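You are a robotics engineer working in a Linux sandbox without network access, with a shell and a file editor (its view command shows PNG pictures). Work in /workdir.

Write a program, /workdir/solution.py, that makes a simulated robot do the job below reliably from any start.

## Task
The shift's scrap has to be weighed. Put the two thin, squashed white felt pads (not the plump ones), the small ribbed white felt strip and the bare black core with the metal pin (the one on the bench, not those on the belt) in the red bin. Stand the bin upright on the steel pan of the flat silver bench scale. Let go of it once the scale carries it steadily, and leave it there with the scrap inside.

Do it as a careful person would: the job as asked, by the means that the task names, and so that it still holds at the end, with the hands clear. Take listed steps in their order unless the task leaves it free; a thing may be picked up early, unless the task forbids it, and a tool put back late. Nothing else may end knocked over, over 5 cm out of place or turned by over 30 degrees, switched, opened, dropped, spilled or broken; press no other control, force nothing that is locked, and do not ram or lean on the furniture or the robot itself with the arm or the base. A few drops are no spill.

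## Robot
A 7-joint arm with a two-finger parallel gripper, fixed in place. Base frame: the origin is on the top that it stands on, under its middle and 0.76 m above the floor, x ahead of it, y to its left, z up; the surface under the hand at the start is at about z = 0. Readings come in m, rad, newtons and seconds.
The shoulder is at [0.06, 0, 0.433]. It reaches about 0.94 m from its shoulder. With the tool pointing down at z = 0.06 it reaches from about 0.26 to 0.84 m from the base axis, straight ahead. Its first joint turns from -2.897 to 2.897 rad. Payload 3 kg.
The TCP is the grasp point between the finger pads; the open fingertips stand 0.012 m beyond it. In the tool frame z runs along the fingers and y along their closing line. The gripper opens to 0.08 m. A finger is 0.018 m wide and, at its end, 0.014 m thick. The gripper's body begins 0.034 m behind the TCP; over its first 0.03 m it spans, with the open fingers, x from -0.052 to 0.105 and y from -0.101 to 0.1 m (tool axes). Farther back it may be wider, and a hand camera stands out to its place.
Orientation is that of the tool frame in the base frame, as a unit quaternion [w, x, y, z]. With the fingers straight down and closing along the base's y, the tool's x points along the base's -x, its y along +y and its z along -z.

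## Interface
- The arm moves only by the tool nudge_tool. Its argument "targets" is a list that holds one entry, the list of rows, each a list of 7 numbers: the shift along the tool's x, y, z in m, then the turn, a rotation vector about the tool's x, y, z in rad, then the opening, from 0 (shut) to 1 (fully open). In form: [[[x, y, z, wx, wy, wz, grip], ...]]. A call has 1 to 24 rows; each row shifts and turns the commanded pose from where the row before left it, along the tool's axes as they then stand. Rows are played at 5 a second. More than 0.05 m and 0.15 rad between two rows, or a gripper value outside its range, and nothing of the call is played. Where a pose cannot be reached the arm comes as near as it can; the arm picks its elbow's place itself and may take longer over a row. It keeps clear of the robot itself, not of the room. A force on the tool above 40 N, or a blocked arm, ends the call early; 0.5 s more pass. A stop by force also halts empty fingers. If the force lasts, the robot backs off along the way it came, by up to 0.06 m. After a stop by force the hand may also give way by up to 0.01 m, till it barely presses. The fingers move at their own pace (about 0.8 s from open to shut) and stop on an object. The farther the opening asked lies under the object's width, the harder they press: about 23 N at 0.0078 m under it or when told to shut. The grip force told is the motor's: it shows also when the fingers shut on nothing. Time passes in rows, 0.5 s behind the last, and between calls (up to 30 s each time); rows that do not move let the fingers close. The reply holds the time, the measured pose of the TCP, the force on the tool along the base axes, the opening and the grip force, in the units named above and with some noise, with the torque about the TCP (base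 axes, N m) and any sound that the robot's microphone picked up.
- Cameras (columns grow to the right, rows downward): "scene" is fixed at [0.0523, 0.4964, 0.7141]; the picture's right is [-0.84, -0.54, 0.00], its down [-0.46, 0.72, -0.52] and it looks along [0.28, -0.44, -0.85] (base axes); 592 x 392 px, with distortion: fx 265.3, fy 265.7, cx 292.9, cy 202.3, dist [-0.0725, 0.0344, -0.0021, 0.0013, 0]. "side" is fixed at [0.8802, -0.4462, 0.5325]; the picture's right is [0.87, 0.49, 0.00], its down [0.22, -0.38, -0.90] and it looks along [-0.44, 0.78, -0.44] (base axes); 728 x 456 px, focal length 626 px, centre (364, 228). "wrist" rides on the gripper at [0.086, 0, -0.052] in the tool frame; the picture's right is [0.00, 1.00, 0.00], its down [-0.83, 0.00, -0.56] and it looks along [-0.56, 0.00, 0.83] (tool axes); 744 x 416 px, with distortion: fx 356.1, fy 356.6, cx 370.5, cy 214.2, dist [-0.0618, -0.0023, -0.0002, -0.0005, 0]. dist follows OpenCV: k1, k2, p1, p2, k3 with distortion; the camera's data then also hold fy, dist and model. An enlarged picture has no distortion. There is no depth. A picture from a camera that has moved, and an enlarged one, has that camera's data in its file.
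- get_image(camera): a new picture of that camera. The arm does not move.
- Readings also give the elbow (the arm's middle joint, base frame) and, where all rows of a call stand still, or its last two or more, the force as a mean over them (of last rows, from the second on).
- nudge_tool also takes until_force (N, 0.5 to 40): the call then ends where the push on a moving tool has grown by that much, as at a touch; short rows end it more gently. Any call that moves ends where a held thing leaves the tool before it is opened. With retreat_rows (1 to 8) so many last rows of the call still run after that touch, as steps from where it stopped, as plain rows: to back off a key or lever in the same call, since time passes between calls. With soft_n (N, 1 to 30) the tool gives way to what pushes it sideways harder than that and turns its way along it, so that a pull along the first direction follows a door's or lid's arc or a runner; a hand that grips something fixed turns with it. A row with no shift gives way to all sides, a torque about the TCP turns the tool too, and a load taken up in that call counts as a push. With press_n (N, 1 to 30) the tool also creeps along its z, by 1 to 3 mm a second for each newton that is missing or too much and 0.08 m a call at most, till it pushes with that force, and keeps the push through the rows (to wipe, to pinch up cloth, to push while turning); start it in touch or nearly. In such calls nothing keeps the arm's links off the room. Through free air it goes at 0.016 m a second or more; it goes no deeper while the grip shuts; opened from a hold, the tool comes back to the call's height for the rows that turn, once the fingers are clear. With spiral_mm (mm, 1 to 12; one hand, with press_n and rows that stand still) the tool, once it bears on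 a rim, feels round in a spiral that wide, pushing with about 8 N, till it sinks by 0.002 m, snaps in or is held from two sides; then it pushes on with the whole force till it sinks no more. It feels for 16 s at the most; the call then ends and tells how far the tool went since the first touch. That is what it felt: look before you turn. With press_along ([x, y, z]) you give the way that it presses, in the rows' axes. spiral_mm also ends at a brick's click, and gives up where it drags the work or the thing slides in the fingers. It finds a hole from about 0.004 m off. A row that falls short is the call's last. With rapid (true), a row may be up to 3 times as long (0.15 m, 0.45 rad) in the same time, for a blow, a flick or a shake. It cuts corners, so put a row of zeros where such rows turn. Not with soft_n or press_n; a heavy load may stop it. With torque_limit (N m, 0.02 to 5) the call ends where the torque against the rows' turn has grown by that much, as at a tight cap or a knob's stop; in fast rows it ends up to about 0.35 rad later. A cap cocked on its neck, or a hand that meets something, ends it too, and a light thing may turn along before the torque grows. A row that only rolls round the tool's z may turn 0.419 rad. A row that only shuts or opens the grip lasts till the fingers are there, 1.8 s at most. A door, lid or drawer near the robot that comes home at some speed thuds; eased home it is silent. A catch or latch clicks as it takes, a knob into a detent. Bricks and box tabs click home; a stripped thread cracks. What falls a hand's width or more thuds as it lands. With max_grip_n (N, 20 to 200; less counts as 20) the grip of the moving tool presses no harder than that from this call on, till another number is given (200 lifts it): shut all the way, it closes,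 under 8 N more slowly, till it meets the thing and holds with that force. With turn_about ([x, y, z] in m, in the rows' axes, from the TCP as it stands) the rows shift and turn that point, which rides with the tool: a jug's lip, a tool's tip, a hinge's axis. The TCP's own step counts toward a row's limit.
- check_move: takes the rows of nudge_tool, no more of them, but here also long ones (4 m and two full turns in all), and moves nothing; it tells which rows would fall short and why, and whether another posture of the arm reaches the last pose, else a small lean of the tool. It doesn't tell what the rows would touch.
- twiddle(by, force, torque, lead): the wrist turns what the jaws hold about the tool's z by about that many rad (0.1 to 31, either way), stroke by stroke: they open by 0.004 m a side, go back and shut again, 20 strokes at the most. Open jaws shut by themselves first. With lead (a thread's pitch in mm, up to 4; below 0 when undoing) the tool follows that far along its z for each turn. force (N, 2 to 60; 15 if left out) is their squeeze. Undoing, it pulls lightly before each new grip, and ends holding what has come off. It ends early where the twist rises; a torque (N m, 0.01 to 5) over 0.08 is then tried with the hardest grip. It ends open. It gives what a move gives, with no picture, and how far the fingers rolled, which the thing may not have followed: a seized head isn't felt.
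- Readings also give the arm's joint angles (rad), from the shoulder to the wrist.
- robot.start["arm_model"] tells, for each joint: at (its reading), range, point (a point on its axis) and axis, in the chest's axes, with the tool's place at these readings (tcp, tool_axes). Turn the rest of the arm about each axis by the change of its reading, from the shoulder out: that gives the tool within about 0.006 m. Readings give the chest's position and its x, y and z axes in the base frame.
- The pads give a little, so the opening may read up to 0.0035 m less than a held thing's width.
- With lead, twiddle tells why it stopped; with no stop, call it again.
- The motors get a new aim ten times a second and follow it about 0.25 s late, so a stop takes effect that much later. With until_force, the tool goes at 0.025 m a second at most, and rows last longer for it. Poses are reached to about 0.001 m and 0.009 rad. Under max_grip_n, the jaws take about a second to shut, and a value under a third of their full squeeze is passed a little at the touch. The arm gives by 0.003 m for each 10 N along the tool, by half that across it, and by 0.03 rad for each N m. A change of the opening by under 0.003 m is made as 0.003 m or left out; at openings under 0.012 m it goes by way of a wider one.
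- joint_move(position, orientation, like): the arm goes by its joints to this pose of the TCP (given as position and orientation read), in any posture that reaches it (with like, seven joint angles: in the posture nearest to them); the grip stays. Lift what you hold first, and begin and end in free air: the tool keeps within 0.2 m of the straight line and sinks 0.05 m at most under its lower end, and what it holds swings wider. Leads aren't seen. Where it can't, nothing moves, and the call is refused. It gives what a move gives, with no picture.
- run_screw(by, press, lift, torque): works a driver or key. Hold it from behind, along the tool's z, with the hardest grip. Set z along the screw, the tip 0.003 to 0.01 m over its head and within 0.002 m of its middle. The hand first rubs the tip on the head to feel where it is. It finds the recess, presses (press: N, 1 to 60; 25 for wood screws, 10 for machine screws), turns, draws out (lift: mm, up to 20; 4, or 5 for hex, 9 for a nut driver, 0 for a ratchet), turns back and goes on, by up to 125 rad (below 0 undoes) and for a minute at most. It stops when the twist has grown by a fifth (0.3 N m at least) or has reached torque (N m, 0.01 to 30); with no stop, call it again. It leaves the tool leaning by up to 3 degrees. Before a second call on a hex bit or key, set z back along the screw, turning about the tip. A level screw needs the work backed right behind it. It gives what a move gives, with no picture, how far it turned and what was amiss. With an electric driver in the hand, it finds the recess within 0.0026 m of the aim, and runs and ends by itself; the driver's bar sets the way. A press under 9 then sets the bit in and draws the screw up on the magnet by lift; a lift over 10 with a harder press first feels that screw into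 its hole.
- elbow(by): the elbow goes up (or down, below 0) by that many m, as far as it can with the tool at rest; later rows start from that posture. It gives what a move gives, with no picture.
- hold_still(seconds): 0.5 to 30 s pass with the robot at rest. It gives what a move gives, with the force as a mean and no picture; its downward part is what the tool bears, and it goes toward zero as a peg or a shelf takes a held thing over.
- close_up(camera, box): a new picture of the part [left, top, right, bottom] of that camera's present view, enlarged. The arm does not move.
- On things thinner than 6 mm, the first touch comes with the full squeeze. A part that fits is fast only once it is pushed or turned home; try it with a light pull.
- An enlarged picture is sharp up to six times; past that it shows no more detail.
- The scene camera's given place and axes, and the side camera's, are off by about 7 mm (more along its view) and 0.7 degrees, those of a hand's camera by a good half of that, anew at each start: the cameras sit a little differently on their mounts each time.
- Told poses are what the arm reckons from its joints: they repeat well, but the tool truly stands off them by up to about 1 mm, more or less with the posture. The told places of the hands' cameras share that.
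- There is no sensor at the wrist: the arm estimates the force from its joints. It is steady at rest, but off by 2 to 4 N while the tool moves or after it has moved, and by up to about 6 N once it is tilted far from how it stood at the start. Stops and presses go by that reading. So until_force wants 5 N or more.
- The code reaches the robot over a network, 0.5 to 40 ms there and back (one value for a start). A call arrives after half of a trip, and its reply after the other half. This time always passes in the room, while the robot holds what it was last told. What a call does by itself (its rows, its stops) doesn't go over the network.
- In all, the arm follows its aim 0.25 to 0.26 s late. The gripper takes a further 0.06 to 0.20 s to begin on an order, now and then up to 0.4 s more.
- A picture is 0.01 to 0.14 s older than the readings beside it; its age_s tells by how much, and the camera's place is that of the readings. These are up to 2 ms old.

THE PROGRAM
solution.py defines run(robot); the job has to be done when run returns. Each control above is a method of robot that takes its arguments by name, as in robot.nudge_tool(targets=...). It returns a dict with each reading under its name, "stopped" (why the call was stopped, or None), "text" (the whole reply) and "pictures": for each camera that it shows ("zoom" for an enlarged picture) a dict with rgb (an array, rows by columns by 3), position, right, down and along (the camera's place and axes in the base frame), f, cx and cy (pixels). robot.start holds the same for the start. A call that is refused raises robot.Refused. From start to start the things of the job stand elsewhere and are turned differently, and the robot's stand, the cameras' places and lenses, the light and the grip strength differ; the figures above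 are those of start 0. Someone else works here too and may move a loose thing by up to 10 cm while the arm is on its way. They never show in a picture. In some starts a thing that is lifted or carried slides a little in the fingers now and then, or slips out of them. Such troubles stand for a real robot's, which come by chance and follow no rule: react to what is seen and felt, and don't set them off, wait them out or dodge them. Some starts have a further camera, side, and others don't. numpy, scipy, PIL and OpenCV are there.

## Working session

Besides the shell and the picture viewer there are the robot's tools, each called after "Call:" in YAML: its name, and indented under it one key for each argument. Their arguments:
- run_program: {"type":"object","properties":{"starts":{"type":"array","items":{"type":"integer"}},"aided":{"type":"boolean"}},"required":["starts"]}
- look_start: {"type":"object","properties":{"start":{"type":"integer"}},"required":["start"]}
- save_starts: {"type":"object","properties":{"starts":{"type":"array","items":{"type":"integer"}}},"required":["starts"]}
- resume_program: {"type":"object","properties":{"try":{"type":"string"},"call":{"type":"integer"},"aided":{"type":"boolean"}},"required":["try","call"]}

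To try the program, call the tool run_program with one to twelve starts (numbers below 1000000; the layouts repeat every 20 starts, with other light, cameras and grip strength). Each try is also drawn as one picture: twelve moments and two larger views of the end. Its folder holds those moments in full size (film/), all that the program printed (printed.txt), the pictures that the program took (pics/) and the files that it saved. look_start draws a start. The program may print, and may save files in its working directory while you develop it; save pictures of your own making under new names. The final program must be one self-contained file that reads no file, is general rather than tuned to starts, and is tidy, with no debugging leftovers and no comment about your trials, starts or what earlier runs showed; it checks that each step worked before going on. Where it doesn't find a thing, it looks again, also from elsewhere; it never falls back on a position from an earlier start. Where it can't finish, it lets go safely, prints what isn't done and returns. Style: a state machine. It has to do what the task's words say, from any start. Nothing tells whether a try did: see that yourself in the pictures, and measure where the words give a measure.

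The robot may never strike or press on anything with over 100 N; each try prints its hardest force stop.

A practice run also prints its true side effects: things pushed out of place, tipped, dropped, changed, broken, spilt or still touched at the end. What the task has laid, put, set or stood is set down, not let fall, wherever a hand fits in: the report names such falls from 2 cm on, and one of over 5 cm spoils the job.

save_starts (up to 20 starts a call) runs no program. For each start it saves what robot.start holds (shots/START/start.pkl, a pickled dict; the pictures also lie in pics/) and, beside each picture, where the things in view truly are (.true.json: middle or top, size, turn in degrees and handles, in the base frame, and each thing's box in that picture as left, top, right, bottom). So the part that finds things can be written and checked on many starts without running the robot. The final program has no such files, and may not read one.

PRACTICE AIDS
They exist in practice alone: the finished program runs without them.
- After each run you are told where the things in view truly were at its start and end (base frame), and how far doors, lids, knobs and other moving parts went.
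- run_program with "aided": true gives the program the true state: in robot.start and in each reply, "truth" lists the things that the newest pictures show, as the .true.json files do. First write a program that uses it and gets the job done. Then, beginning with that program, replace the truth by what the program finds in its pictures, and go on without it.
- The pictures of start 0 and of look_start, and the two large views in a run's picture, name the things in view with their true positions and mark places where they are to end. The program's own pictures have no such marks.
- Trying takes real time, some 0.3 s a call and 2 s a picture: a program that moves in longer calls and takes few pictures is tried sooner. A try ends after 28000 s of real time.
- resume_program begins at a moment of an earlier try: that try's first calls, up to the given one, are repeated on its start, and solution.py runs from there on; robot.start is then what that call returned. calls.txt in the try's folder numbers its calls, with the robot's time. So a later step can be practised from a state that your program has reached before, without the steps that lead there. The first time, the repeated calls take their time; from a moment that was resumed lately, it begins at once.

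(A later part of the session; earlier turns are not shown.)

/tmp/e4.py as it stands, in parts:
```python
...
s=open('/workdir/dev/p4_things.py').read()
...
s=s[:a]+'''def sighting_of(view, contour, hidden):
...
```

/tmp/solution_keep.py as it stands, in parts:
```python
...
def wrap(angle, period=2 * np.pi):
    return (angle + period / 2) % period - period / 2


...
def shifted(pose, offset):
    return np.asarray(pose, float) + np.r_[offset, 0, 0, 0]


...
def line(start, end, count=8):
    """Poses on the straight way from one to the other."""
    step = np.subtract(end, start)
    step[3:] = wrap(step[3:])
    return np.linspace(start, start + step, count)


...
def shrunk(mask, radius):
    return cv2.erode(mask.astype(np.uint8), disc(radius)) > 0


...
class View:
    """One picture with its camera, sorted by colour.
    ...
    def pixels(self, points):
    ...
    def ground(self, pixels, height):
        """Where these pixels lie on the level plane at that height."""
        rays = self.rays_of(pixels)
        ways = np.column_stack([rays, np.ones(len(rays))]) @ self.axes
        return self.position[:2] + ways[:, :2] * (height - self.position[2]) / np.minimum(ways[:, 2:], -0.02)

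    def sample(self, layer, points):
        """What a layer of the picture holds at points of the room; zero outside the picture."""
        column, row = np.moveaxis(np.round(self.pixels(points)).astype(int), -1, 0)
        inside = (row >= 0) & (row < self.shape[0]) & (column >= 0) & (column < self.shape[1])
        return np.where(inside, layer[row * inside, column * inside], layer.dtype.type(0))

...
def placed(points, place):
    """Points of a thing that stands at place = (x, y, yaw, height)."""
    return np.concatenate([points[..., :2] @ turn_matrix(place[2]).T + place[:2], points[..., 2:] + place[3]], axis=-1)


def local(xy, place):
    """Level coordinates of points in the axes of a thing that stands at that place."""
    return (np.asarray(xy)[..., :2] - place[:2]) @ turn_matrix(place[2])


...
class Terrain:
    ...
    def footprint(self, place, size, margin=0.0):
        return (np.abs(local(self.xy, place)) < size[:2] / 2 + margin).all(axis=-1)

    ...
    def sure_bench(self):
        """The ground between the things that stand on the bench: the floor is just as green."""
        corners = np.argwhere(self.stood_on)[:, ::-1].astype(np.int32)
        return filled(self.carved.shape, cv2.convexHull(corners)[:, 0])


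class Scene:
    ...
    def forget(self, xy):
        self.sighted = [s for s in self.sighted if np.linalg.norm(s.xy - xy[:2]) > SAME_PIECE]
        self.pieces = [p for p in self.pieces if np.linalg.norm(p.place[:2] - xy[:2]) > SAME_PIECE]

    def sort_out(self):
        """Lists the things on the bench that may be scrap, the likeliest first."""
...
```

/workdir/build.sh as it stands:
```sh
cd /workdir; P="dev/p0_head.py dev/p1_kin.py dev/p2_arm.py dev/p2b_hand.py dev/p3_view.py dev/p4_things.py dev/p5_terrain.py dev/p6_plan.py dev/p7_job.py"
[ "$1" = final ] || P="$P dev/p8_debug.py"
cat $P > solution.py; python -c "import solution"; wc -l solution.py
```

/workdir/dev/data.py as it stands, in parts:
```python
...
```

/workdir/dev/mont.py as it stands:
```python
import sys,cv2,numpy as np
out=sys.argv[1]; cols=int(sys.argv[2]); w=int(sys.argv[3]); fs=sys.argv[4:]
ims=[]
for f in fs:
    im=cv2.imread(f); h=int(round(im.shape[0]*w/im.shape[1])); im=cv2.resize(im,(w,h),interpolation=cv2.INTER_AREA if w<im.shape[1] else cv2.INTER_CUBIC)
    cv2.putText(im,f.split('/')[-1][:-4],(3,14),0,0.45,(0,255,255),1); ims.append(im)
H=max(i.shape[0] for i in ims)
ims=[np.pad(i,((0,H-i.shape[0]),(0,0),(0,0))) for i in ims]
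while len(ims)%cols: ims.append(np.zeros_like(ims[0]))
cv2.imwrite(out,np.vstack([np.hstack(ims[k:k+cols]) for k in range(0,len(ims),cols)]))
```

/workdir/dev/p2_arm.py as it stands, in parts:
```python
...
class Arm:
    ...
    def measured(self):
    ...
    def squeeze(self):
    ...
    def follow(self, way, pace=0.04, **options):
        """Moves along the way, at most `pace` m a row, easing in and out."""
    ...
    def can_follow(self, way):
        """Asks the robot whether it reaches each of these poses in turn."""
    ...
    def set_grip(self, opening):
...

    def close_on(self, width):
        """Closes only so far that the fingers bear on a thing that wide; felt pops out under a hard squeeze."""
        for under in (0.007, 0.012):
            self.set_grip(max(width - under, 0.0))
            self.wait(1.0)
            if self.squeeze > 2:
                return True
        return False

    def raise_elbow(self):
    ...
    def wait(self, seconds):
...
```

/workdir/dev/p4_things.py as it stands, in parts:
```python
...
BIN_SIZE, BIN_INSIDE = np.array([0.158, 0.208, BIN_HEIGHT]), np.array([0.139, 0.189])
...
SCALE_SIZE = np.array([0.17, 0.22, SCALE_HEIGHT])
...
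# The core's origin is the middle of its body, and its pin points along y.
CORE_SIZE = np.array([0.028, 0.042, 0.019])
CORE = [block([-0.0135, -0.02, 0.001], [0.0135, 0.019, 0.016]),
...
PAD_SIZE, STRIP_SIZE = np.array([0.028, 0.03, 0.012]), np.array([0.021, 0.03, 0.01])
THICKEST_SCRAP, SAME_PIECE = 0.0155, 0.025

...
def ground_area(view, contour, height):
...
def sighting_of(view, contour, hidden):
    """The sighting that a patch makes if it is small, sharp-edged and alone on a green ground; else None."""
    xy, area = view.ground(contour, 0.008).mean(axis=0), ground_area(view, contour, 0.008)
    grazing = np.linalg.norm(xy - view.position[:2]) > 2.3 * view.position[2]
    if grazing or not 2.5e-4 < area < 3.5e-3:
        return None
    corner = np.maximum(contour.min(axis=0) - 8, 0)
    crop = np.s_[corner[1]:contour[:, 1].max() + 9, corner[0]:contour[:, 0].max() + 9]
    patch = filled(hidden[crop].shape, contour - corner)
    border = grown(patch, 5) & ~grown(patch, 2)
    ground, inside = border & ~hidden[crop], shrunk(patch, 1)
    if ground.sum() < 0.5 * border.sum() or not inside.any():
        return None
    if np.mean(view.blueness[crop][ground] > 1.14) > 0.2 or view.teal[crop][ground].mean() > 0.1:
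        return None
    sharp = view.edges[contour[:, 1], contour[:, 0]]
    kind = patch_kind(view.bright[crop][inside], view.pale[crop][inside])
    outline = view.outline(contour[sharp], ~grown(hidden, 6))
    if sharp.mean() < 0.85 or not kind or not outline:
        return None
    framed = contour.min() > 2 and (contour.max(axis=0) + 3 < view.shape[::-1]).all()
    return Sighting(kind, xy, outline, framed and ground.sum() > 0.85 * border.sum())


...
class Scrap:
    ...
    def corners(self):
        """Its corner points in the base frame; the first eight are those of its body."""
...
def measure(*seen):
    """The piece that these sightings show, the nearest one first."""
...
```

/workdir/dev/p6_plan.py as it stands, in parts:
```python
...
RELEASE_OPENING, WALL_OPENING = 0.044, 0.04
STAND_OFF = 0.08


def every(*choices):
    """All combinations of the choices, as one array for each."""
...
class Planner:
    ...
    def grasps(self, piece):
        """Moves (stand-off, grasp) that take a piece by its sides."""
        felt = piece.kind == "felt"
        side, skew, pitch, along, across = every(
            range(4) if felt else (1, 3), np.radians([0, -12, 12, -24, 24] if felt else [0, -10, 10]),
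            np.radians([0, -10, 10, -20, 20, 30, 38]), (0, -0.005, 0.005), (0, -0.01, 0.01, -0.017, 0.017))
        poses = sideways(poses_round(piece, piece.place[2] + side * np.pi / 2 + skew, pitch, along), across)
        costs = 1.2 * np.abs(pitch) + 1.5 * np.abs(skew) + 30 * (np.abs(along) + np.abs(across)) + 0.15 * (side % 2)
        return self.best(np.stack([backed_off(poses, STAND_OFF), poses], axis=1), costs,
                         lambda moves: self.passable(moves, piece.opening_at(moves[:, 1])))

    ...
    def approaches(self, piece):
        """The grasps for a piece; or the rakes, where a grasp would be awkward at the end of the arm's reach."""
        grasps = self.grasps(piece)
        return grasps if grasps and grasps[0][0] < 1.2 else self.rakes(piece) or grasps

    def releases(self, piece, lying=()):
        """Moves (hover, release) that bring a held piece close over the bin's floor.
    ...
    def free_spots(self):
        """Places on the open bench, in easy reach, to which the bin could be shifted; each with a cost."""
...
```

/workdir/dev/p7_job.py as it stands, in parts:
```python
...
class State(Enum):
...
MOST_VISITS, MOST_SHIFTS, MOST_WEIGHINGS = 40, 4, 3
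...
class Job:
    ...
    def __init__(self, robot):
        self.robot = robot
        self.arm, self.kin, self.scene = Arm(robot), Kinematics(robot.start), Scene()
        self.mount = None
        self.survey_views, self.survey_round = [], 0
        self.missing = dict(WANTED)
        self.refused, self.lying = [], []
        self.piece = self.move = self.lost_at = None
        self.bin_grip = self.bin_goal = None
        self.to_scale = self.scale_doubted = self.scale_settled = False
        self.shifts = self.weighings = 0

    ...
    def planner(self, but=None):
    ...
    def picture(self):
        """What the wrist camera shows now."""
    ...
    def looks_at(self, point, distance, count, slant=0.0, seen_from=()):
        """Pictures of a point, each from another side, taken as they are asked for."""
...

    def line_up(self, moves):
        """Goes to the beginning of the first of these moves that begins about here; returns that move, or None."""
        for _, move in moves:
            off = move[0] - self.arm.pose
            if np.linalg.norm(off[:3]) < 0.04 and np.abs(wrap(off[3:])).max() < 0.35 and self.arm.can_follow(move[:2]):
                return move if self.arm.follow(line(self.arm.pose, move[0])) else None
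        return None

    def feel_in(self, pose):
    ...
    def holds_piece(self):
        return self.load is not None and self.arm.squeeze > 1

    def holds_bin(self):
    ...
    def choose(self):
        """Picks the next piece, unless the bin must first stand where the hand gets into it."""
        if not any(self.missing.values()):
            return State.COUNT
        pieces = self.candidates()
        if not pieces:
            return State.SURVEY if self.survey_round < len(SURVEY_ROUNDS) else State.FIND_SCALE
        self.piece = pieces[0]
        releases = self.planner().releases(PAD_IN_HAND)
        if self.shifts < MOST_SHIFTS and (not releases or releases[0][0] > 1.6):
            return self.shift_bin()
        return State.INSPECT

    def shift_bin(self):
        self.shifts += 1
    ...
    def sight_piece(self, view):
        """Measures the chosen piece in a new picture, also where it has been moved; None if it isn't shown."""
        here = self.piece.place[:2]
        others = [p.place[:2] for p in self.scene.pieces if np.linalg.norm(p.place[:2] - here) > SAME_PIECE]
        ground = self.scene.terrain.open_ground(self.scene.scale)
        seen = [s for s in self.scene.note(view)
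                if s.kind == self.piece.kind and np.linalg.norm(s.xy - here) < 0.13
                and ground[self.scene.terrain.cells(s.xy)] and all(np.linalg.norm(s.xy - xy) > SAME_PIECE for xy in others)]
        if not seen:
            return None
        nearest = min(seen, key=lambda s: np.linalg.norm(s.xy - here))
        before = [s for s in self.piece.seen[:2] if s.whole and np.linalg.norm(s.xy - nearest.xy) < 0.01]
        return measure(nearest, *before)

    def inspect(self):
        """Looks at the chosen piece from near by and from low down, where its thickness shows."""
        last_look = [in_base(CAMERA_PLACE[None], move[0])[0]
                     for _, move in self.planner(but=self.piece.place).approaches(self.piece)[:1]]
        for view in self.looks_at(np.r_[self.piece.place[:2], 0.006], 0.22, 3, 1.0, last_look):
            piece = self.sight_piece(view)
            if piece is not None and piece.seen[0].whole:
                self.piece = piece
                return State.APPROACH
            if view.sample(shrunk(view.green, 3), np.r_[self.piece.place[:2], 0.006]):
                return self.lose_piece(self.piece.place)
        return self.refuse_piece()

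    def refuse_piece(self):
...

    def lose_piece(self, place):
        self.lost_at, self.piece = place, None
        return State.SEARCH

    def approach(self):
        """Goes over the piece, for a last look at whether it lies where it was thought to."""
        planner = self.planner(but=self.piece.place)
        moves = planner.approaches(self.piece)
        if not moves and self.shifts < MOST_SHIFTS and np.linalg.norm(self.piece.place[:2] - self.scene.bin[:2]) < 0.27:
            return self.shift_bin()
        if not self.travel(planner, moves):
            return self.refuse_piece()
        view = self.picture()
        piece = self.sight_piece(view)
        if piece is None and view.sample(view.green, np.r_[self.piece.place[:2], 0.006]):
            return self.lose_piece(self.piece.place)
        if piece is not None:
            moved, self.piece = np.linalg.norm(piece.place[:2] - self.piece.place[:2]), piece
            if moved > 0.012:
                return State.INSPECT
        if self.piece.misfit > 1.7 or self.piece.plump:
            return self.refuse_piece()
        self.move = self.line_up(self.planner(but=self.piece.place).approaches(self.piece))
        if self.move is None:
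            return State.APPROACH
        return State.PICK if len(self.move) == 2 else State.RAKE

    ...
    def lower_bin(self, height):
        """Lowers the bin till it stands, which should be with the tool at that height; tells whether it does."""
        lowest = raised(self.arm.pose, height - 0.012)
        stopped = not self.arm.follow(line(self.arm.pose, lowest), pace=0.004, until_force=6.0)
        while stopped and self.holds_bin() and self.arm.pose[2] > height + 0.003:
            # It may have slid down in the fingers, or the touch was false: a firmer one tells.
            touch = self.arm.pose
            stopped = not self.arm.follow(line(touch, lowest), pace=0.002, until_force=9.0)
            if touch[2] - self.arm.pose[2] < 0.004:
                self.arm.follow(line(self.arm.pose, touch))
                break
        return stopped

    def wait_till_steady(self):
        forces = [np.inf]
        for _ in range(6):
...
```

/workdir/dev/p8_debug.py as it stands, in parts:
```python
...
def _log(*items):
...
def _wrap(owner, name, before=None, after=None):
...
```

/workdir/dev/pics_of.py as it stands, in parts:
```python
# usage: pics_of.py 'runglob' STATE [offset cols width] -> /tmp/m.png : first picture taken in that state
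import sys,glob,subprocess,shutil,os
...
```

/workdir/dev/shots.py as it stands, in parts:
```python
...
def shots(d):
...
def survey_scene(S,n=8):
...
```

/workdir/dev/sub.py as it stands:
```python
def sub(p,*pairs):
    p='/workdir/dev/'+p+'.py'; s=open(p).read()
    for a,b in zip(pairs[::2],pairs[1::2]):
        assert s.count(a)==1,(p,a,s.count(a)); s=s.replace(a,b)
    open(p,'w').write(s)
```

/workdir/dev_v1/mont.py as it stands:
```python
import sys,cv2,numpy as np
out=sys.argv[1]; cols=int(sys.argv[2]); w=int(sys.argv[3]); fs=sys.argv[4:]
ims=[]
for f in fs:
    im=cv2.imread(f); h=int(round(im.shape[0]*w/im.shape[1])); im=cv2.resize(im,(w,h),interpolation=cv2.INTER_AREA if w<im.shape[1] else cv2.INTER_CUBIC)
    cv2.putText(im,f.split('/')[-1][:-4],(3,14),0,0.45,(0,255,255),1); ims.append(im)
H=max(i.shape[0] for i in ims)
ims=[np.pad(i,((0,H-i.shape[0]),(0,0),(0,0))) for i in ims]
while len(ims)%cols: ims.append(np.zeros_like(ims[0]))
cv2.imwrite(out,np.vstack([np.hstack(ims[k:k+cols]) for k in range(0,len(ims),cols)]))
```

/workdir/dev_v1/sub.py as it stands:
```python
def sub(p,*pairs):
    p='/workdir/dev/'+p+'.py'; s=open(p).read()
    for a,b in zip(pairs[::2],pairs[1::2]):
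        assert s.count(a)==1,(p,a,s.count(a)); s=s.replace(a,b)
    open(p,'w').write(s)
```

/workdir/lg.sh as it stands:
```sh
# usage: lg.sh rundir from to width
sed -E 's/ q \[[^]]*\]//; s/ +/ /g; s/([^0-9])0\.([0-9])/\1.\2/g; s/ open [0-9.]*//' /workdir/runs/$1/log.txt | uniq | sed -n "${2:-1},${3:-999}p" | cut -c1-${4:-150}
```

```bash
cd /workdir; cat > /tmp/ed.py <<'EOF'
import sys; sys.path.insert(0,'/workdir/dev')
from sub import sub
sub('p2_arm','''    def close_on(self, width):
        """Closes only so far that the fingers bear on a thing that wide; felt pops out under a hard squeeze."""
        for under in (0.007, 0.012):
            self.set_grip(max(width - under, 0.0))
            self.wait(1.0)
            if self.squeeze > 2:
                return True
        return False
''','''    def pinch(self, opening):
        """Closes to that opening; tells whether the fingers bear on something."""
        self.set_grip(max(opening, 0.0))
        self.wait(1.0)
        return self.squeeze > 1.4 and self.opening > 0.003

    def close_on(self, width):
        """Closes only so far that the fingers bear on a thing that wide; felt pops out under a hard squeeze."""
        return any(self.pinch(width - under) for under in (0.005, 0.0085, 0.012))
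''')
sub('p4_things','CORE_SIZE = np.array([0.028, 0.042, 0.019])','CORE_SIZE = np.array([0.026, 0.042, 0.019])')
sub('p6_plan','''        costs = 1.2 * np.abs(pitch) + 1.5 * np.abs(skew) + 30 * (np.abs(along) + np.abs(across)) + 0.15 * (side % 2)
''','''        costs = 1.2 * np.abs(pitch) + 7 * skew ** 2 + 30 * (np.abs(along) + np.abs(across))
        if felt:
            # A lying pad that is taken by its rounded sides may flip on edge.
            costs += (0.6 if piece.size[0] > 0.0245 else 0.15) * (side % 2)
''')
sub('p7_job','''    def line_up(self, moves):
        """Goes to the beginning of the first of these moves that begins about here; returns that move, or None."""
        for _, move in moves:
            off = move[0] - self.arm.pose
            if np.linalg.norm(off[:3]) < 0.04 and np.abs(wrap(off[3:])).max() < 0.35 and self.arm.can_follow(move[:2]):
                return move if self.arm.follow(line(self.arm.pose, move[0])) else None
        return None
''','''    def line_up(self, moves, slack=np.inf):
        """Goes to the beginning of the first of these moves that begins about here; returns that move, or None.

        It may cost no more than `slack` over the best one.
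        """
        for cost, move in moves:
            off = move[0] - self.arm.pose
            near = np.linalg.norm(off[:3]) < 0.04 and np.abs(wrap(off[3:])).max() < 0.35
            if near and cost - moves[0][0] < slack and self.arm.can_follow(move[:2]):
                return move if self.arm.follow(line(self.arm.pose, move[0])) else None
        return None
''','''        return self.load is not None and self.arm.squeeze > 1
''','''        return self.load is not None and (self.arm.squeeze > 0.8 or self.arm.pinch(self.arm.grip - 0.0035))
''','''        before = [s for s in self.piece.seen[:2] if s.whole and np.linalg.norm(s.xy - nearest.xy) < 0.01]
        return measure(nearest, *before)
''','''        expected = view.ground(view.pixels(self.piece.corners[:8].mean(axis=0)), SIGHTING_HEIGHT)[0]
        unmoved = np.linalg.norm(nearest.xy - expected) < 0.01
        before = [s for s in self.piece.seen if unmoved and (s.whole or not nearest.whole)]
        return measure(nearest, *before[:2])
''','''        for view in self.looks_at(np.r_[self.piece.place[:2], 0.006], 0.22, 3, 1.0, last_look):
            piece = self.sight_piece(view)
            if piece is not None and piece.seen[0].whole:
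                self.piece = piece
                return State.APPROACH
            if view.sample(shrunk(view.green, 3), np.r_[self.piece.place[:2], 0.006]):
                return self.lose_piece(self.piece.place)
        return self.refuse_piece()
''','''        self.aims, sighted = 0, False
        for view in self.looks_at(np.r_[self.piece.place[:2], 0.006], 0.22, 3, 1.0, last_look):
            piece = self.sight_piece(view)
            if piece is not None:
                self.piece, sighted = piece, True
                if piece.seen[0].whole:
                    break
            elif view.sample(shrunk(view.green, 3), np.r_[self.piece.place[:2], 0.006]):
                return self.lose_piece(self.piece.place)
        return State.APPROACH if sighted else self.refuse_piece()
''','''    def lose_piece(self, place):
        self.lost_at''','''    def lose_piece(self, place):
        self.scene.forget(place)
        self.lost_at''','''        if not moves and self.shifts < MOST_SHIFTS and np.linalg.norm(self.piece.place[:2] - self.scene.bin[:2]) < 0.27:
            return self.shift_bin()
''','''        beside_bin = (np.abs(local(self.piece.place, self.scene.bin)) < BIN_SIZE[:2] / 2 + 0.11).all()
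        if beside_bin and (not moves or moves[0][0] > AWKWARD) and self.may_shift_bin():
            return self.shift_bin()
''','''        self.move = self.line_up(self.planner(but=self.piece.place).approaches(self.piece))
        if self.move is None:
            return State.APPROACH
''','''        self.aims += 1
        moves = self.planner(but=self.piece.place).approaches(self.piece)
        self.move = self.line_up(moves, 0.3 if self.aims < 2 else np.inf)
        if self.move is None:
            return State.APPROACH if self.aims < 4 else self.refuse_piece()
''','''        if self.shifts < MOST_SHIFTS and (not releases or releases[0][0] > 1.6):
            return self.shift_bin()
        return State.INSPECT

''','''        if (not releases or releases[0][0] > 1.6) and self.may_shift_bin():
            return self.shift_bin()
        return State.INSPECT

    def may_shift_bin(self):
        return self.shifts < MOST_SHIFTS and bool(self.planner(but=self.scene.bin).free_spots())

''','self.shifts = self.weighings = 0','self.aims = self.shifts = self.weighings = 0',
'''                break
        return stopped

''','''                break
        return stopped and self.hand_over()

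    def hand_over(self):
        """Eases the hand down till it gives by as much as the bin's weight makes it: then the ground bears the bin."""
        for _ in range(10):
            self.arm.follow([shifted(self.arm.pose, [0, 0, -0.0004])])
            if self.arm.measured[2] - self.arm.pose[2] > 0.00085:
                return True
        return False

''')
sub('p6_plan','grasps[0][0] < 1.2 else','grasps[0][0] < AWKWARD else','STAND_OFF = 0.08\n','STAND_OFF = 0.08\n# A grasp that costs more than this is made only where nothing else helps.\nAWKWARD = 1.2\n')
sub('p4_things','''THICKEST_SCRAP, SAME_PIECE = 0.0155, 0.025''','''THICKEST_SCRAP, SAME_PIECE, SIGHTING_HEIGHT = 0.0155, 0.025, 0.008''',
'''view.ground(contour, 0.008).mean(axis=0), ground_area(view, contour, 0.008)''','''view.ground(contour, SIGHTING_HEIGHT).mean(axis=0), ground_area(view, contour, SIGHTING_HEIGHT)''')
EOF
python /tmp/ed.py; sh build.sh; cat dev/plan_test.py; time python dev/plan_test.py 'range(20)' 2>&1 | cut -c1-200
```

```text
1789 solution.py
import sys,time; sys.path.insert(0,'dev'); sys.path.insert(0,'.')
from data import truth,start_of
from solution import *
np.set_printoptions(suppress=True,linewidth=200,precision=3)
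def true_scene(n):
    T=truth(n); sc=Scene(); sc.terrain.carved[:]=0; sc.terrain.seen[:]=True
    sc.put_bin(np.r_[T['bin'],0]); sc.put_scale(np.r_[T['scale'],0])
    for k in ('crushed pad','ribbed felt strip','core with a torn wire'):
        for t in T[k]:
            y=np.radians(t['yaw']); xy=np.array(t['centre'][:2])
            if k[:3]=='cor': p=Scrap('core',np.r_[xy+0.0185*heading(y+np.pi/2),y+np.pi,0],CORE_SIZE,0)
            else: p=Scrap('felt',np.r_[xy,y,0],PAD_SIZE if k[:3]=='cru' else STRIP_SIZE,0)
            sc.pieces.append(p); sc.terrain.clear(p.place,p.size,0.02)
    return sc
def show(kin,p): return f"r{kin.polar(p)[1]:.2f} z{p[2]:.3f} tw{np.degrees(kin.twist(p)):.0f} p{np.degrees(p[4]):.0f} r{np.degrees(p[5]):.0f}"
if __name__=='__main__':
  for n in eval(sys.argv[1]):
    st=start_of(n); kin=Kinematics(st); sc=true_scene(n); now=np.r_[kin.at(0.,0.4),0.4,0,0,0]
    out=[]; t=time.time()
    for p in sc.pieces:
        g=Planner(kin,sc,now,but=p.place).grasps(p)
        if not g: out.append(p.kind+' NONE')
        elif g[0][0]>0.5:
            q=g[0][1][1]; off=turn_matrix(-q[3])@(q[:2]-p.place[:2])
            out.append(f"{p.kind} {g[0][0]:.1f} "+show(kin,q)+f" off{(off*1000).round()} skew{np.degrees(wrap(q[3]-p.place[2],np.pi/2)):.0f}")
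    print(n,' '.join(out),round(time.time()-t,1))
0 felt 0.9 r0.83 z0.018 tw-146 p30 r0 off[0. 0.] skew0 0.7
1  0.5
2  0.5
3 core 0.7 r0.64 z0.017 tw82 p20 r0 off[0. 0.] skew10 0.5
4 core 0.6 r0.65 z0.015 tw88 p0 r0 off[-0. 17.] skew0 0.4
5  0.5
6  0.5
7 felt 0.5 r0.23 z0.017 tw-10 p20 r0 off[0. 0.] skew0 0.4
8 felt 0.9 r0.83 z0.018 tw-146 p30 r0 off[0. 0.] skew0 0.5
9  0.5
10  0.7
11  0.6
12 felt 0.9 r0.83 z0.018 tw-149 p30 r0 off[0. 0.] skew0 0.7
13  0.5
14  0.4
15 felt 0.9 r0.83 z0.018 tw-146 p30 r0 off[0. 0.] skew0 0.5
16 felt 0.9 r0.83 z0.018 tw-146 p30 r0 off[0. 0.] skew0 0.5
17  0.4
18 felt NONE 0.8
19 felt NONE 0.9
real	0m11.904s
user	0m11.700s
sys	0m0.344s
```

```bash
cd /workdir; cat > /tmp/bm.py <<'EOF'
import sys; sys.path.insert(0,'/workdir/dev')
from shots import *
tiles=[]
for r in sys.argv[1:]:
    S=shots(r); sc,V=survey_scene(S); sc.sort_out(); T=sc.terrain
    g=np.dstack([T.xy,np.zeros(T.carved.shape)])
    st=np.array([np.where(v.sample(shrunk(v.green,1),g),v.sample(v.blueness,g),np.nan) for v in V])
    import warnings; warnings.simplefilter('ignore')
    b=np.nanmin(st,axis=0); ref=np.nanmedian(b[T.footprint(sc.scale,SCALE_SIZE,0.08)])
    im=cv2.applyColorMap(np.clip(np.nan_to_num(b/ref-0.5)*255/0.7,0,255).astype(np.uint8),cv2.COLORMAP_JET); im[np.isnan(b)]=0
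    im[T.sure_bench()&~shrunk(T.sure_bench(),1)]=255
    im=cv2.resize(im[::-1,::-1][:200],None,fx=2,fy=2,interpolation=cv2.INTER_NEAREST); cv2.putText(im,f'{r} {ref:.2f}',(5,15),0,.5,(255,255,255),1); tiles.append(im)
cv2.imwrite('/tmp/m.png',np.vstack([np.hstack(tiles[i:i+3]) for i in range(0,len(tiles),3)]))
EOF
python /tmp/bm.py 013_start45 008_start52 017_start41 017_start48 017_start59 010_start46
```

```text
Traceback (most recent call last):
  File "/tmp/bm.py", line 5, in <module>
    S=shots(r); sc,V=survey_scene(S); sc.sort_out(); T=sc.terrain
  File "/workdir/dev/shots.py", line 7, in shots
    out=[]; f=open(d+'/shots.pkl','rb')
              ~~~~^^^^^^^^^^^^^^^^^^^^^
FileNotFoundError: [Errno 2] No such file or directory: '/workdir/runs/008_start52/shots.pkl'
```

View /tmp/m.png

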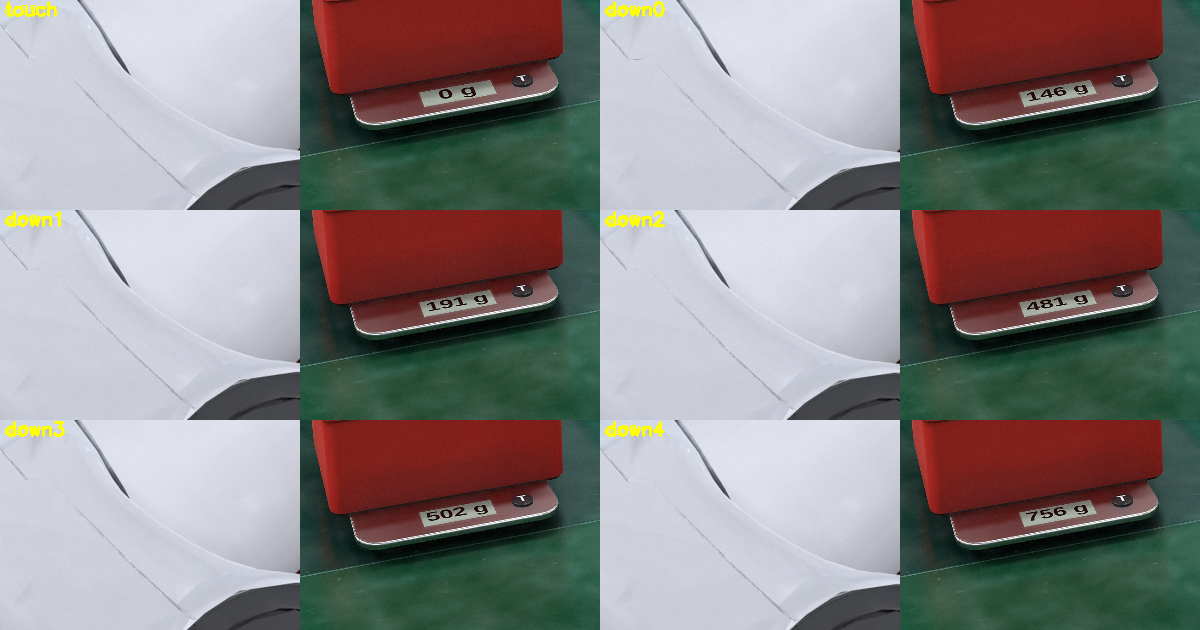

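```bash
cd /workdir; cat > /tmp/ed.py <<'EOF'
import sys; sys.path.insert(0,'/workdir/dev')
from sub import sub
sub('p8_debug','''(_log("  steady", job.arm.readings["ft_force"]), job.picture()))''','''(_log("  steady", job.arm.readings["ft_force"], job.arm.measured[2] - job.arm.pose[2]), job.to_scale and _display(job)))
def _display(job):
    for c, p in job.robot.start["pictures"].items():
        if c == "wrist": continue
        v = View(p); spot = placed(np.array([0.0, -0.088, 0.018]), job.scene.scale)
        x, y = v.pixels(spot); r = max(12, 0.07 * p["f"] / np.linalg.norm(spot - v.position))
        try:
            z = job.robot.close_up(camera=c, box=[int(x - r), int(y - r * .7), int(x + r), int(y + r * .7)])["pictures"]["zoom"]["rgb"]
            cv2.imwrite(f"display_{c}.png", cv2.resize(z[:, :, ::-1], (300, 210)))
        except job.robot.Refused: pass''',
'after=lambda r, job, moves: _log("  line_up"','after=lambda r, job, moves, *a: _log("  line_up"',
'''_wrap(Arm, "close_on", after=lambda r, arm, w: _log("  closed", r, arm.opening, arm.squeeze))''','''_wrap(Arm, "pinch", after=lambda r, arm, w: _log("  pinch", "ok" if r else "no", float(w), arm.opening, arm.squeeze))''')
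EOF
python /tmp/ed.py; sh build.sh
```

```text
1798 solution.py
```

Call:
run_program:
  starts: [69,70,71,72,73,74]

```text
start 69: the program ran to its end; ended at 205 s after 146 calls; force stops 0; side effects: none; picture: runs/022_start69/film.png
truly, at the start (base frame, m): crushed pad middle [0.781, 0.302, 0.006], turned -10.0 degrees; reject bin middle [0.276, 0.395, 0.043], turned 130.0 degrees; crushed pad middle [0.653, 0.324, 0.006], turned -2.0 degrees; ribbed felt strip middle [0.523, 0.566, 0.005], turned -135.0 degrees; core with a torn wire middle [0.516, 0.445, 0.009], turned -135.0 degrees; bench scale pan top [0.578, 0.129, 0.018], turned -135.0 degrees; bench scale tare button middle [0.466, 0.163, 0.019], slid to -0.0 (shut 0.0, open 0.002); bench scale middle [0.566, 0.142, 0.009], turned -135.0 degrees; wick sleeve middle [0.393, -0.004, 0.012], turned -79.0 degrees; wick sleeve middle [0.397, -0.008, 0.013], turned -82.0 degrees; wick sleeve middle [0.395, -0.001, 0.009], turned -84.0 degrees; wick sleeve middle [0.406, -0.008, 0.009], turned -74.0 degrees; wick sleeve middle [0.409, -0.012, 0.008], turned -72.0 degrees; wick sleeve middle [0.38, -0.019, 0.017], turned 3.0 degrees; wick sleeve middle [0.411, -0.017, 0.009], turned -72.0 degrees; wick sleeve middle [0.419, -0.033, 0.014], turned -117.0 degrees
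truly, at the end (base frame, m): crushed pad middle [0.638, 0.124, 0.027], turned 132.0 degrees; reject bin middle [0.574, 0.128, 0.061], turned 135.0 degrees; crushed pad middle [0.567, 0.179, 0.027], turned -17.0 degrees; ribbed felt strip middle [0.538, 0.093, 0.026], turned -152.0 degrees; core with a torn wire middle [0.629, 0.158, 0.03], turned 65.0 degrees; bench scale pan top [0.578, 0.129, 0.018], turned -135.0 degrees; bench scale middle [0.566, 0.142, 0.009], turned -135.0 degrees; bench scale tare button middle [0.466, 0.163, 0.019], slid to -0.0 (shut 0.0, open 0.002); wick sleeve middle [0.428, -0.029, 0.009], turned -155.0 degrees; wick sleeve middle [0.452, -0.049, 0.009], turned -57.0 degrees; wick sleeve middle [0.409, -0.012, 0.008], turned -72.0 degrees; wick sleeve middle [0.419, -0.033, 0.014], turned -117.0 degrees; wick sleeve middle [0.463, -0.059, 0.009], turned -59.0 degrees; wick sleeve middle [0.454, -0.053, 0.009], turned -55.0 degrees; wick sleeve middle [0.397, -0.008, 0.013], turned -82.0 degrees; wick sleeve middle [0.411, -0.017, 0.009], turned -72.0 degrees
truly, parts that move: bench scale tare button slides from 0 (shut) to 2 (open) mm: -0 at the start, -0 to -0 on the way, -0 at the end; test key slides from 0 (shut) to 5 (open) mm: -0 at the start, -0 to -0 on the way, -0 at the end; tester power switch turns from 0 (shut) to 90 (open) degrees: 90 at the start, 90 to 90 on the way, 90 at the end; emergency stop slides from 0 (shut) to 9 (open) mm: -0 at the start, -0 to -0 on the way, -0 at the end; call lamp switch turns from 0 (shut) to 90 (open) degrees: 0 at the start, 0 to 0 on the way, 0 at the end; bench lamp switch turns from 0 (shut) to 90 (open) degrees: 90 at the start, 90 to 90 on the way, 90 at the end

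start 70: the program ran to its end; ended at 237 s after 171 calls; force stops 0; side effects: none; picture: runs/022_start70/film.png
truly, at the start (base frame, m): crushed pad middle [0.746, 0.338, 0.006], turned -10.0 degrees; reject bin middle [0.252, 0.442, 0.043], turned 49.0 degrees; crushed pad middle [0.618, 0.359, 0.006], turned -2.0 degrees; ribbed felt strip middle [0.488, 0.601, 0.005], turned -135.0 degrees; core with a torn wire middle [0.481, 0.481, 0.009], turned -135.0 degrees; bench scale pan top [0.543, 0.164, 0.018], turned -135.0 degrees
truly, at the end (base frame, m): crushed pad middle [0.503, 0.129, 0.027], turned 113.0 degrees; reject bin middle [0.541, 0.165, 0.061], turned -45.0 degrees; crushed pad middle [0.578, 0.199, 0.027], turned -65.0 degrees; ribbed felt strip middle [0.545, 0.115, 0.026], turned 163.0 degrees; core with a torn wire middle [0.557, 0.213, 0.032], turned 50.0 degrees; bench scale pan top [0.543, 0.164, 0.018], turned -135.0 degrees; bench scale middle [0.53, 0.177, 0.009], turned -135.0 degrees; bench scale tare button middle [0.431, 0.199, 0.019], slid to -0.0 (shut 0.0, open 0.002); wick sleeve middle [0.401, 0.015, 0.005], turned -133.0 degrees; wick sleeve middle [0.426, -0.007, 0.005], turned -131.0 degrees; wick sleeve middle [0.398, 0.012, 0.005], turned -133.0 degrees; wick sleeve middle [0.442, -0.02, 0.005], turned -132.0 degrees; wick sleeve middle [0.36, 0.044, 0.009], turned -112.0 degrees; wick sleeve middle [0.393, 0.006, 0.009], turned -155.0 degrees; wick sleeve middle [0.416, -0.014, 0.009], turned -57.0 degrees; wick sleeve middle [0.371, 0.027, 0.009], turned -74.0 degrees
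truly, parts that move: bench scale tare button slides from 0 (shut) to 2 (open) mm: -0 at the start, -0 to -0 on the way, -0 at the end; test key slides from 0 (shut) to 5 (open) mm: -0 at the start, -0 to -0 on the way, -0 at the end; tester power switch turns from 0 (shut) to 90 (open) degrees: 90 at the start, 90 to 90 on the way, 90 at the end; emergency stop slides from 0 (shut) to 9 (open) mm: -0 at the start, -0 to -0 on the way, -0 at the end; call lamp switch turns from 0 (shut) to 90 (open) degrees: 0 at the start, 0 to 0 on the way, 0 at the end; bench lamp switch turns from 0 (shut) to 90 (open) degrees: 90 at the start, 90 to 90 on the way, 90 at the end

start 71: the program ran to its end; ended at 197 s after 142 calls; force stops 0; side effects: none; picture: runs/022_start71/film.png
truly, at the start (base frame, m): crushed pad middle [0.746, 0.338, 0.006], turned -10.0 degrees; reject bin middle [0.3, 0.405, 0.043], turned 153.0 degrees; crushed pad middle [0.618, 0.359, 0.006], turned -2.0 degrees; ribbed felt strip middle [0.488, 0.601, 0.005], turned -135.0 degrees; core with a torn wire middle [0.481, 0.481, 0.009], turned -135.0 degrees; bench scale pan top [0.543, 0.164, 0.018], turned -135.0 degrees
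truly, at the end (base frame, m): crushed pad middle [0.549, 0.111, 0.027], turned -15.0 degrees; reject bin middle [0.546, 0.163, 0.061], turned 135.0 degrees; crushed pad middle [0.576, 0.2, 0.027], turned -18.0 degrees; ribbed felt strip middle [0.506, 0.13, 0.026], turned -67.0 degrees; core with a torn wire middle [0.596, 0.179, 0.031], turned -163.0 degrees; bench scale pan top [0.543, 0.164, 0.018], turned -135.0 degrees; bench scale middle [0.53, 0.177, 0.009], turned -135.0 degrees; bench scale tare button middle [0.431, 0.199, 0.019], slid to -0.0 (shut 0.0, open 0.002); wick sleeve middle [0.393, 0.006, 0.009], turned -155.0 degrees; wick sleeve middle [0.384, 0.002, 0.014], turned -117.0 degrees; wick sleeve middle [0.362, 0.027, 0.013], turned -82.0 degrees; wick sleeve middle [0.416, -0.014, 0.009], turned -57.0 degrees; wick sleeve middle [0.374, 0.023, 0.008], turned -72.0 degrees; wick sleeve middle [0.376, 0.018, 0.009], turned -72.0 degrees; wick sleeve middle [0.357, 0.031, 0.012], turned -79.0 degrees; wick sleeve middle [0.427, -0.024, 0.009], turned -59.0 degrees
truly, parts that move: bench scale tare button slides from 0 (shut) to 2 (open) mm: -0 at the start, -0 to -0 on the way, -0 at the end; test key slides from 0 (shut) to 5 (open) mm: -0 at the start, -0 to -0 on the way, -0 at the end; tester power switch turns from 0 (shut) to 90 (open) degrees: 90 at the start, 90 to 90 on the way, 90 at the end; emergency stop slides from 0 (shut) to 9 (open) mm: -0 at the start, -0 to -0 on the way, -0 at the end; call lamp switch turns from 0 (shut) to 90 (open) degrees: 0 at the start, 0 to 0 on the way, 0 at the end; bench lamp switch turns from 0 (shut) to 90 (open) degrees: 90 at the start, 90 to 90 on the way, 90 at the end

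start 72: the program ran to its end; ended at 233 s after 169 calls; force stops 0; side effects: none; picture: runs/022_start72/film.png
truly, at the start (base frame, m): crushed pad middle [0.816, -0.339, 0.006], turned -55.0 degrees; reject bin middle [0.512, -0.056, 0.043], turned 179.0 degrees; crushed pad middle [0.741, -0.234, 0.006], turned -47.0 degrees; ribbed felt strip middle [0.82, 0.03, 0.005], turned 180.0 degrees; core with a torn wire middle [0.73, -0.051, 0.009], turned 180.0 degrees; bench scale pan top [0.55, -0.318, 0.018], turned 180.0 degrees; bench scale tare button middle [0.495, -0.214, 0.019], slid to -0.0 (shut 0.0, open 0.002); wick sleeve middle [0.325, -0.287, 0.013], turned -127.0 degrees; wick sleeve middle [0.305, -0.282, 0.017], turned -42.0 degrees; wick sleeve middle [0.324, -0.281, 0.012], turned -124.0 degrees; wick sleeve middle [0.336, -0.274, 0.009], turned -157.0 degrees; wick sleeve middle [0.329, -0.275, 0.009], turned -131.0 degrees; wick sleeve middle [0.331, -0.293, 0.009], turned -119.0 degrees; wick sleeve middle [0.328, -0.28, 0.009], turned -129.0 degrees; wick sleeve middle [0.323, -0.32, 0.014], turned -163.0 degrees; wick sleeve middle [0.331, -0.298, 0.008], turned -117.0 degrees
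truly, at the end (base frame, m): crushed pad middle [0.505, -0.306, 0.027], turned -113.0 degrees; reject bin middle [0.549, -0.314, 0.061], turned 90.0 degrees; crushed pad middle [0.599, -0.315, 0.027], turned -112.0 degrees; ribbed felt strip middle [0.582, -0.275, 0.026], turned 118.0 degrees; core with a torn wire middle [0.503, -0.337, 0.031], turned 178.0 degrees; bench scale pan top [0.55, -0.318, 0.018], turned 180.0 degrees; bench scale middle [0.55, -0.3, 0.009], turned 180.0 degrees; bench scale tare button middle [0.495, -0.214, 0.019], slid to -0.0 (shut 0.0, open 0.002); wick sleeve middle [0.344, -0.323, 0.005], turned -178.0 degrees; wick sleeve middle [0.347, -0.356, 0.005], turned -176.0 degrees; wick sleeve middle [0.341, -0.3, 0.005], turned -162.0 degrees; wick sleeve middle [0.339, -0.323, 0.005], turned -178.0 degrees; wick sleeve middle [0.332, -0.324, 0.009], turned 160.0 degrees; wick sleeve middle [0.336, -0.274, 0.009], turned -157.0 degrees; wick sleeve middle [0.335, -0.354, 0.009], turned -102.0 degrees; wick sleeve middle [0.331, -0.293, 0.009], turned -119.0 degrees
truly, parts that move: bench scale tare button slides from 0 (shut) to 2 (open) mm: -0 at the start, -0 to -0 on the way, -0 at the end; tester power switch turns from 0 (shut) to 90 (open) degrees: 90 at the start, 90 to 90 on the way, 90 at the end; test key slides from 0 (shut) to 5 (open) mm: -0 at the start, -0 to -0 on the way, -0 at the end; call lamp switch turns from 0 (shut) to 90 (open) degrees: 0 at the start, 0 to 0 on the way, 0 at the end; emergency stop slides from 0 (shut) to 9 (open) mm: -0 at the start, -0 to -0 on the way, -0 at the end; bench lamp switch turns from 0 (shut) to 90 (open) degrees: 90 at the start, 90 to 90 on the way, 90 at the end

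start 73: the program ran to its end; ended at 206 s after 147 calls; force stops 0; side effects: none; picture: runs/022_start73/film.png
truly, at the start (base frame, m): crushed pad middle [0.746, 0.338, 0.006], turned -10.0 degrees; reject bin middle [0.267, 0.322, 0.043], turned -97.0 degrees; crushed pad middle [0.618, 0.359, 0.006], turned -2.0 degrees; ribbed felt strip middle [0.488, 0.601, 0.005], turned -135.0 degrees; core with a torn wire middle [0.481, 0.481, 0.009], turned -135.0 degrees; bench scale pan top [0.543, 0.164, 0.018], turned -135.0 degrees
truly, at the end (base frame, m): crushed pad middle [0.537, 0.217, 0.027], turned 163.0 degrees; reject bin middle [0.543, 0.166, 0.061], turned 135.0 degrees; crushed pad middle [0.515, 0.128, 0.027], turned -18.0 degrees; ribbed felt strip middle [0.578, 0.199, 0.026], turned 110.0 degrees; core with a torn wire middle [0.495, 0.148, 0.031], turned 24.0 degrees; bench scale pan top [0.543, 0.164, 0.018], turned -135.0 degrees; bench scale middle [0.53, 0.177, 0.009], turned -135.0 degrees; bench scale tare button middle [0.431, 0.199, 0.019], slid to -0.0 (shut 0.0, open 0.002); wick sleeve middle [0.393, 0.006, 0.009], turned -155.0 degrees; wick sleeve middle [0.416, -0.014, 0.009], turned -57.0 degrees; wick sleeve middle [0.384, 0.002, 0.014], turned -117.0 degrees; wick sleeve middle [0.374, 0.023, 0.008], turned -72.0 degrees; wick sleeve middle [0.427, -0.024, 0.009], turned -59.0 degrees; wick sleeve middle [0.419, -0.018, 0.009], turned -55.0 degrees; wick sleeve middle [0.362, 0.027, 0.013], turned -82.0 degrees; wick sleeve middle [0.376, 0.018, 0.009], turned -72.0 degrees
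truly, parts that move: bench scale tare button slides from 0 (shut) to 2 (open) mm: -0 at the start, -0 to -0 on the way, -0 at the end; test key slides from 0 (shut) to 5 (open) mm: -0 at the start, -0 to -0 on the way, -0 at the end; tester power switch turns from 0 (shut) to 90 (open) degrees: 90 at the start, 90 to 90 on the way, 90 at the end; call lamp switch turns from 0 (shut) to 90 (open) degrees: 0 at the start, 0 to 0 on the way, 0 at the end; emergency stop slides from 0 (shut) to 9 (open) mm: -0 at the start, -0 to -0 on the way, -0 at the end; bench lamp switch turns from 0 (shut) to 90 (open) degrees: 90 at the start, 90 to 90 on the way, 90 at the end

start 74: the program ran to its end; ended at 201 s after 149 calls; force stops 0; side effects: none; picture: runs/022_start74/film.png
truly, at the start (base frame, m): crushed pad middle [0.71, 0.302, 0.006], turned -10.0 degrees; reject bin middle [0.263, 0.39, 0.043], turned 139.0 degrees; crushed pad middle [0.583, 0.324, 0.006], turned -2.0 degrees; ribbed felt strip middle [0.452, 0.566, 0.005], turned -135.0 degrees; core with a torn wire middle [0.446, 0.445, 0.009], turned -135.0 degrees; bench scale pan top [0.508, 0.129, 0.018], turned -135.0 degrees; bench scale tare button middle [0.395, 0.163, 0.019], slid to -0.0 (shut 0.0, open 0.002); bench scale middle [0.495, 0.142, 0.009], turned -135.0 degrees
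truly, at the end (base frame, m): crushed pad middle [0.558, 0.123, 0.027], turned 107.0 degrees; reject bin middle [0.505, 0.13, 0.061], turned 135.0 degrees; crushed pad middle [0.499, 0.181, 0.027], turned -15.0 degrees; ribbed felt strip middle [0.467, 0.095, 0.026], turned -67.0 degrees; core with a torn wire middle [0.483, 0.076, 0.03], turned -129.0 degrees; bench scale pan top [0.508, 0.129, 0.018], turned -135.0 degrees; bench scale middle [0.495, 0.142, 0.009], turned -135.0 degrees; bench scale tare button middle [0.395, 0.163, 0.019], slid to -0.0 (shut 0.0, open 0.002); wick sleeve middle [0.357, -0.029, 0.009], turned -155.0 degrees; wick sleeve middle [0.381, -0.049, 0.009], turned -57.0 degrees; wick sleeve middle [0.338, -0.012, 0.008], turned -72.0 degrees; wick sleeve middle [0.348, -0.033, 0.014], turned -117.0 degrees; wick sleeve middle [0.327, -0.008, 0.013], turned -82.0 degrees; wick sleeve middle [0.384, -0.053, 0.009], turned -55.0 degrees; wick sleeve middle [0.392, -0.059, 0.009], turned -59.0 degrees; wick sleeve middle [0.34, -0.017, 0.009], turned -72.0 degrees
truly, parts that move: bench scale tare button slides from 0 (shut) to 2 (open) mm: -0 at the start, -0 to -0 on the way, -0 at the end; test key slides from 0 (shut) to 5 (open) mm: -0 at the start, -0 to -0 on the way, -0 at the end; tester power switch turns from 0 (shut) to 90 (open) degrees: 90 at the start, 90 to 90 on the way, 90 at the end; call lamp switch turns from 0 (shut) to 90 (open) degrees: 0 at the start, 0 to 0 on the way, 0 at the end; emergency stop slides from 0 (shut) to 9 (open) mm: -0 at the start, -0 to -0 on the way, -0 at the end; bench lamp switch turns from 0 (shut) to 90 (open) degrees: 90 at the start, 90 to 90 on the way, 90 at the end
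```

```bash
cd /workdir; sh odd.sh 022 120 10; grep -h "pinch" runs/022*/log.txt | awk '{print $3,$6}' | tr '\n' ';'; echo; grep -h steady runs/022*/log.txt; cat runs/022*/printed.txt; mkdir -p /tmp/sel; rm -f /tmp/sel/*; for d in runs/022*; do for c in scene side; do [ -f $d/display_$c.png ] && cp $d/display_$c.png /tmp/sel/${d##*start}_$c.png; done; done; python dev/mont.py /tmp/m.png 5 260 /tmp/sel/*.png
```

```text
== 022_start69: 30 states; Su . i a a p s IPS IPS IPS . c fs g k h d v 
 1.3 swing True
 29.1 line_up None 8
 72.4 stop stopped in row 1: the held thing left the tool; the commanded pose is [-0. -0. -.001]
 104.6 stop stopped in row 1: the held thing left the tool; the commanded pose is [-0. 0. .001]
 161.2 contents {'felt': 2, 'core': 1}
 165.0 contents {'felt': 2, 'core': 1}
 169.2 contents {'felt': 1, 'core': 1}
 194.9 lowered True -.0010 (-.8000 -.4000 2.5000)
 204.9 final END [ .001 -.004] -1.5532
== 022_start70: 36 states; Su . i a p SE IPS FB s IPS IPS IPS . c fs g k h d v 
 2.8 swing True
 68.6 stop stopped in row 1: the held thing left the tool; the commanded pose is [ .399 -.113 -.132]
 68.6 travel failed 8 ((.5253 [[ .217 .471 .155 6.799 .175 -.349] [ .217 .471 .035 6.799 .175 -.349]]))
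 189.9 contents {'felt': 2, 'core': 1}
 195.1 contents {'felt': 2, 'core': 1}
 198.8 contents {'felt': 1, 'core': 1}
 225.2 lowered True .0003 (-2.0000 1.2000 2.4000)
 236.9 final END [ .001 -.004] 1.5686
== 022_start71: 29 states; Su IPS IPS IPS IPS . c fs g k h d v 
 2.7 swing True
 152.3 contents {'felt': 2, 'core': 1}
 154.8 contents {'felt': 2, 'core': 1}
 161.2 contents {'felt': 2, 'core': 1}
 187.1 lowered True -.0012 (-1.2000 .9000 2.2000)
 197.2 final END [-.001 .002] -1.5651
== 022_start72: 35 states; Su IPS IPS IPS IPS SE IPS . c fs g k h d v 
 2.6 swing True
 71.0 stop stopped in row 1: the held thing left the tool; the commanded pose is [ 0. -0. -.001]
 135.8 stop stopped in row 7: the held thing left the tool; the commanded pose is [ .136 .025 -.044]
 135.8 travel failed 8 ((.9964 [[ .545 -.099 .155 3.124 .175 -.384] [ .545 -.099 .036 3.124 .175 -.384]]))
 178.7 contents {'felt': 2, 'core': 1}
 182.0 contents {'felt': 2, 'core': 1}
 186.9 contents {'felt': 2, 'core': 1}
 217.7 lowered True -.0006 (.1000 -.2000 2.7000)
 233.4 final END [-0. -.006] -1.5684
== 022_start73: 29 states; Su IPS IPS IPS IPS . c fs g k h d v 
 2.7 swing True
 153.7 contents {'felt': 2, 'core': 1}
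 158.9 contents {'felt': 2, 'core': 1}
 162.0 contents {'felt': 2, 'core': 1}
 162.0 elbow .1824
 190.0 lowered True .0000 (-1.8000 -1.8000 1.1000)
 205.8 final END [-.002 -.003] -1.5668
== 022_start74: 31 states; Su IPS IPS FB s IPS IPS . c fs g k h d v 
 2.1 swing True
 70.9 stop stopped in row 1: the held thing left the tool; the commanded pose is [ .326 -.111 -.13 ]
 70.9 travel failed 8 ((.7492 [[ .256 .434 .155 6.097 .175 -.349] [ .256 .434 .035 6.097 .175 -.349]]))
 154.5 contents {'felt': 2, 'core': 1}
 159.0 contents {'felt': 2, 'core': 1}
 163.3 contents {'felt': 1, 'core': 1}
 188.1 lowered True .0001 (.7000 .3000 1.5000)
 200.8 final END [ 0. -.005] -1.5664
ok 3.5000;ok 2.8000;ok 2.8000;ok 17.7000;no 0.1000;no 0.1000;no 0.0000;ok 3.4000;ok 2.2000;ok 2.6000;ok 21.5000;ok 1.9000;ok 3.6000;ok 4.0000;ok 21.7000;ok 3.2000;ok 4.2000;ok 2.7000;ok 25.7000;no 0.1000;ok 26.0000;ok 2.3000;ok 3.1000;ok 4.9000;ok 16.4000;ok 2.7000;ok 2.8000;ok 2.6000;ok 18.3000;
 198.0   steady (0.2000 0.1000 3.2000) 0.0012
 229.9   steady (-1.5000 0.1000 2.6000) 0.0010
 190.2   steady (-1.4000 0.4000 4.7000) 0.0011
 226.8   steady (0.6000 -0.6000 2.4000) 0.0011
 199.2   steady (-1.2000 -1.9000 1.7000) 0.0010
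 194.2   steady (1.0000 0.8000 1.5000) 0.0010
```

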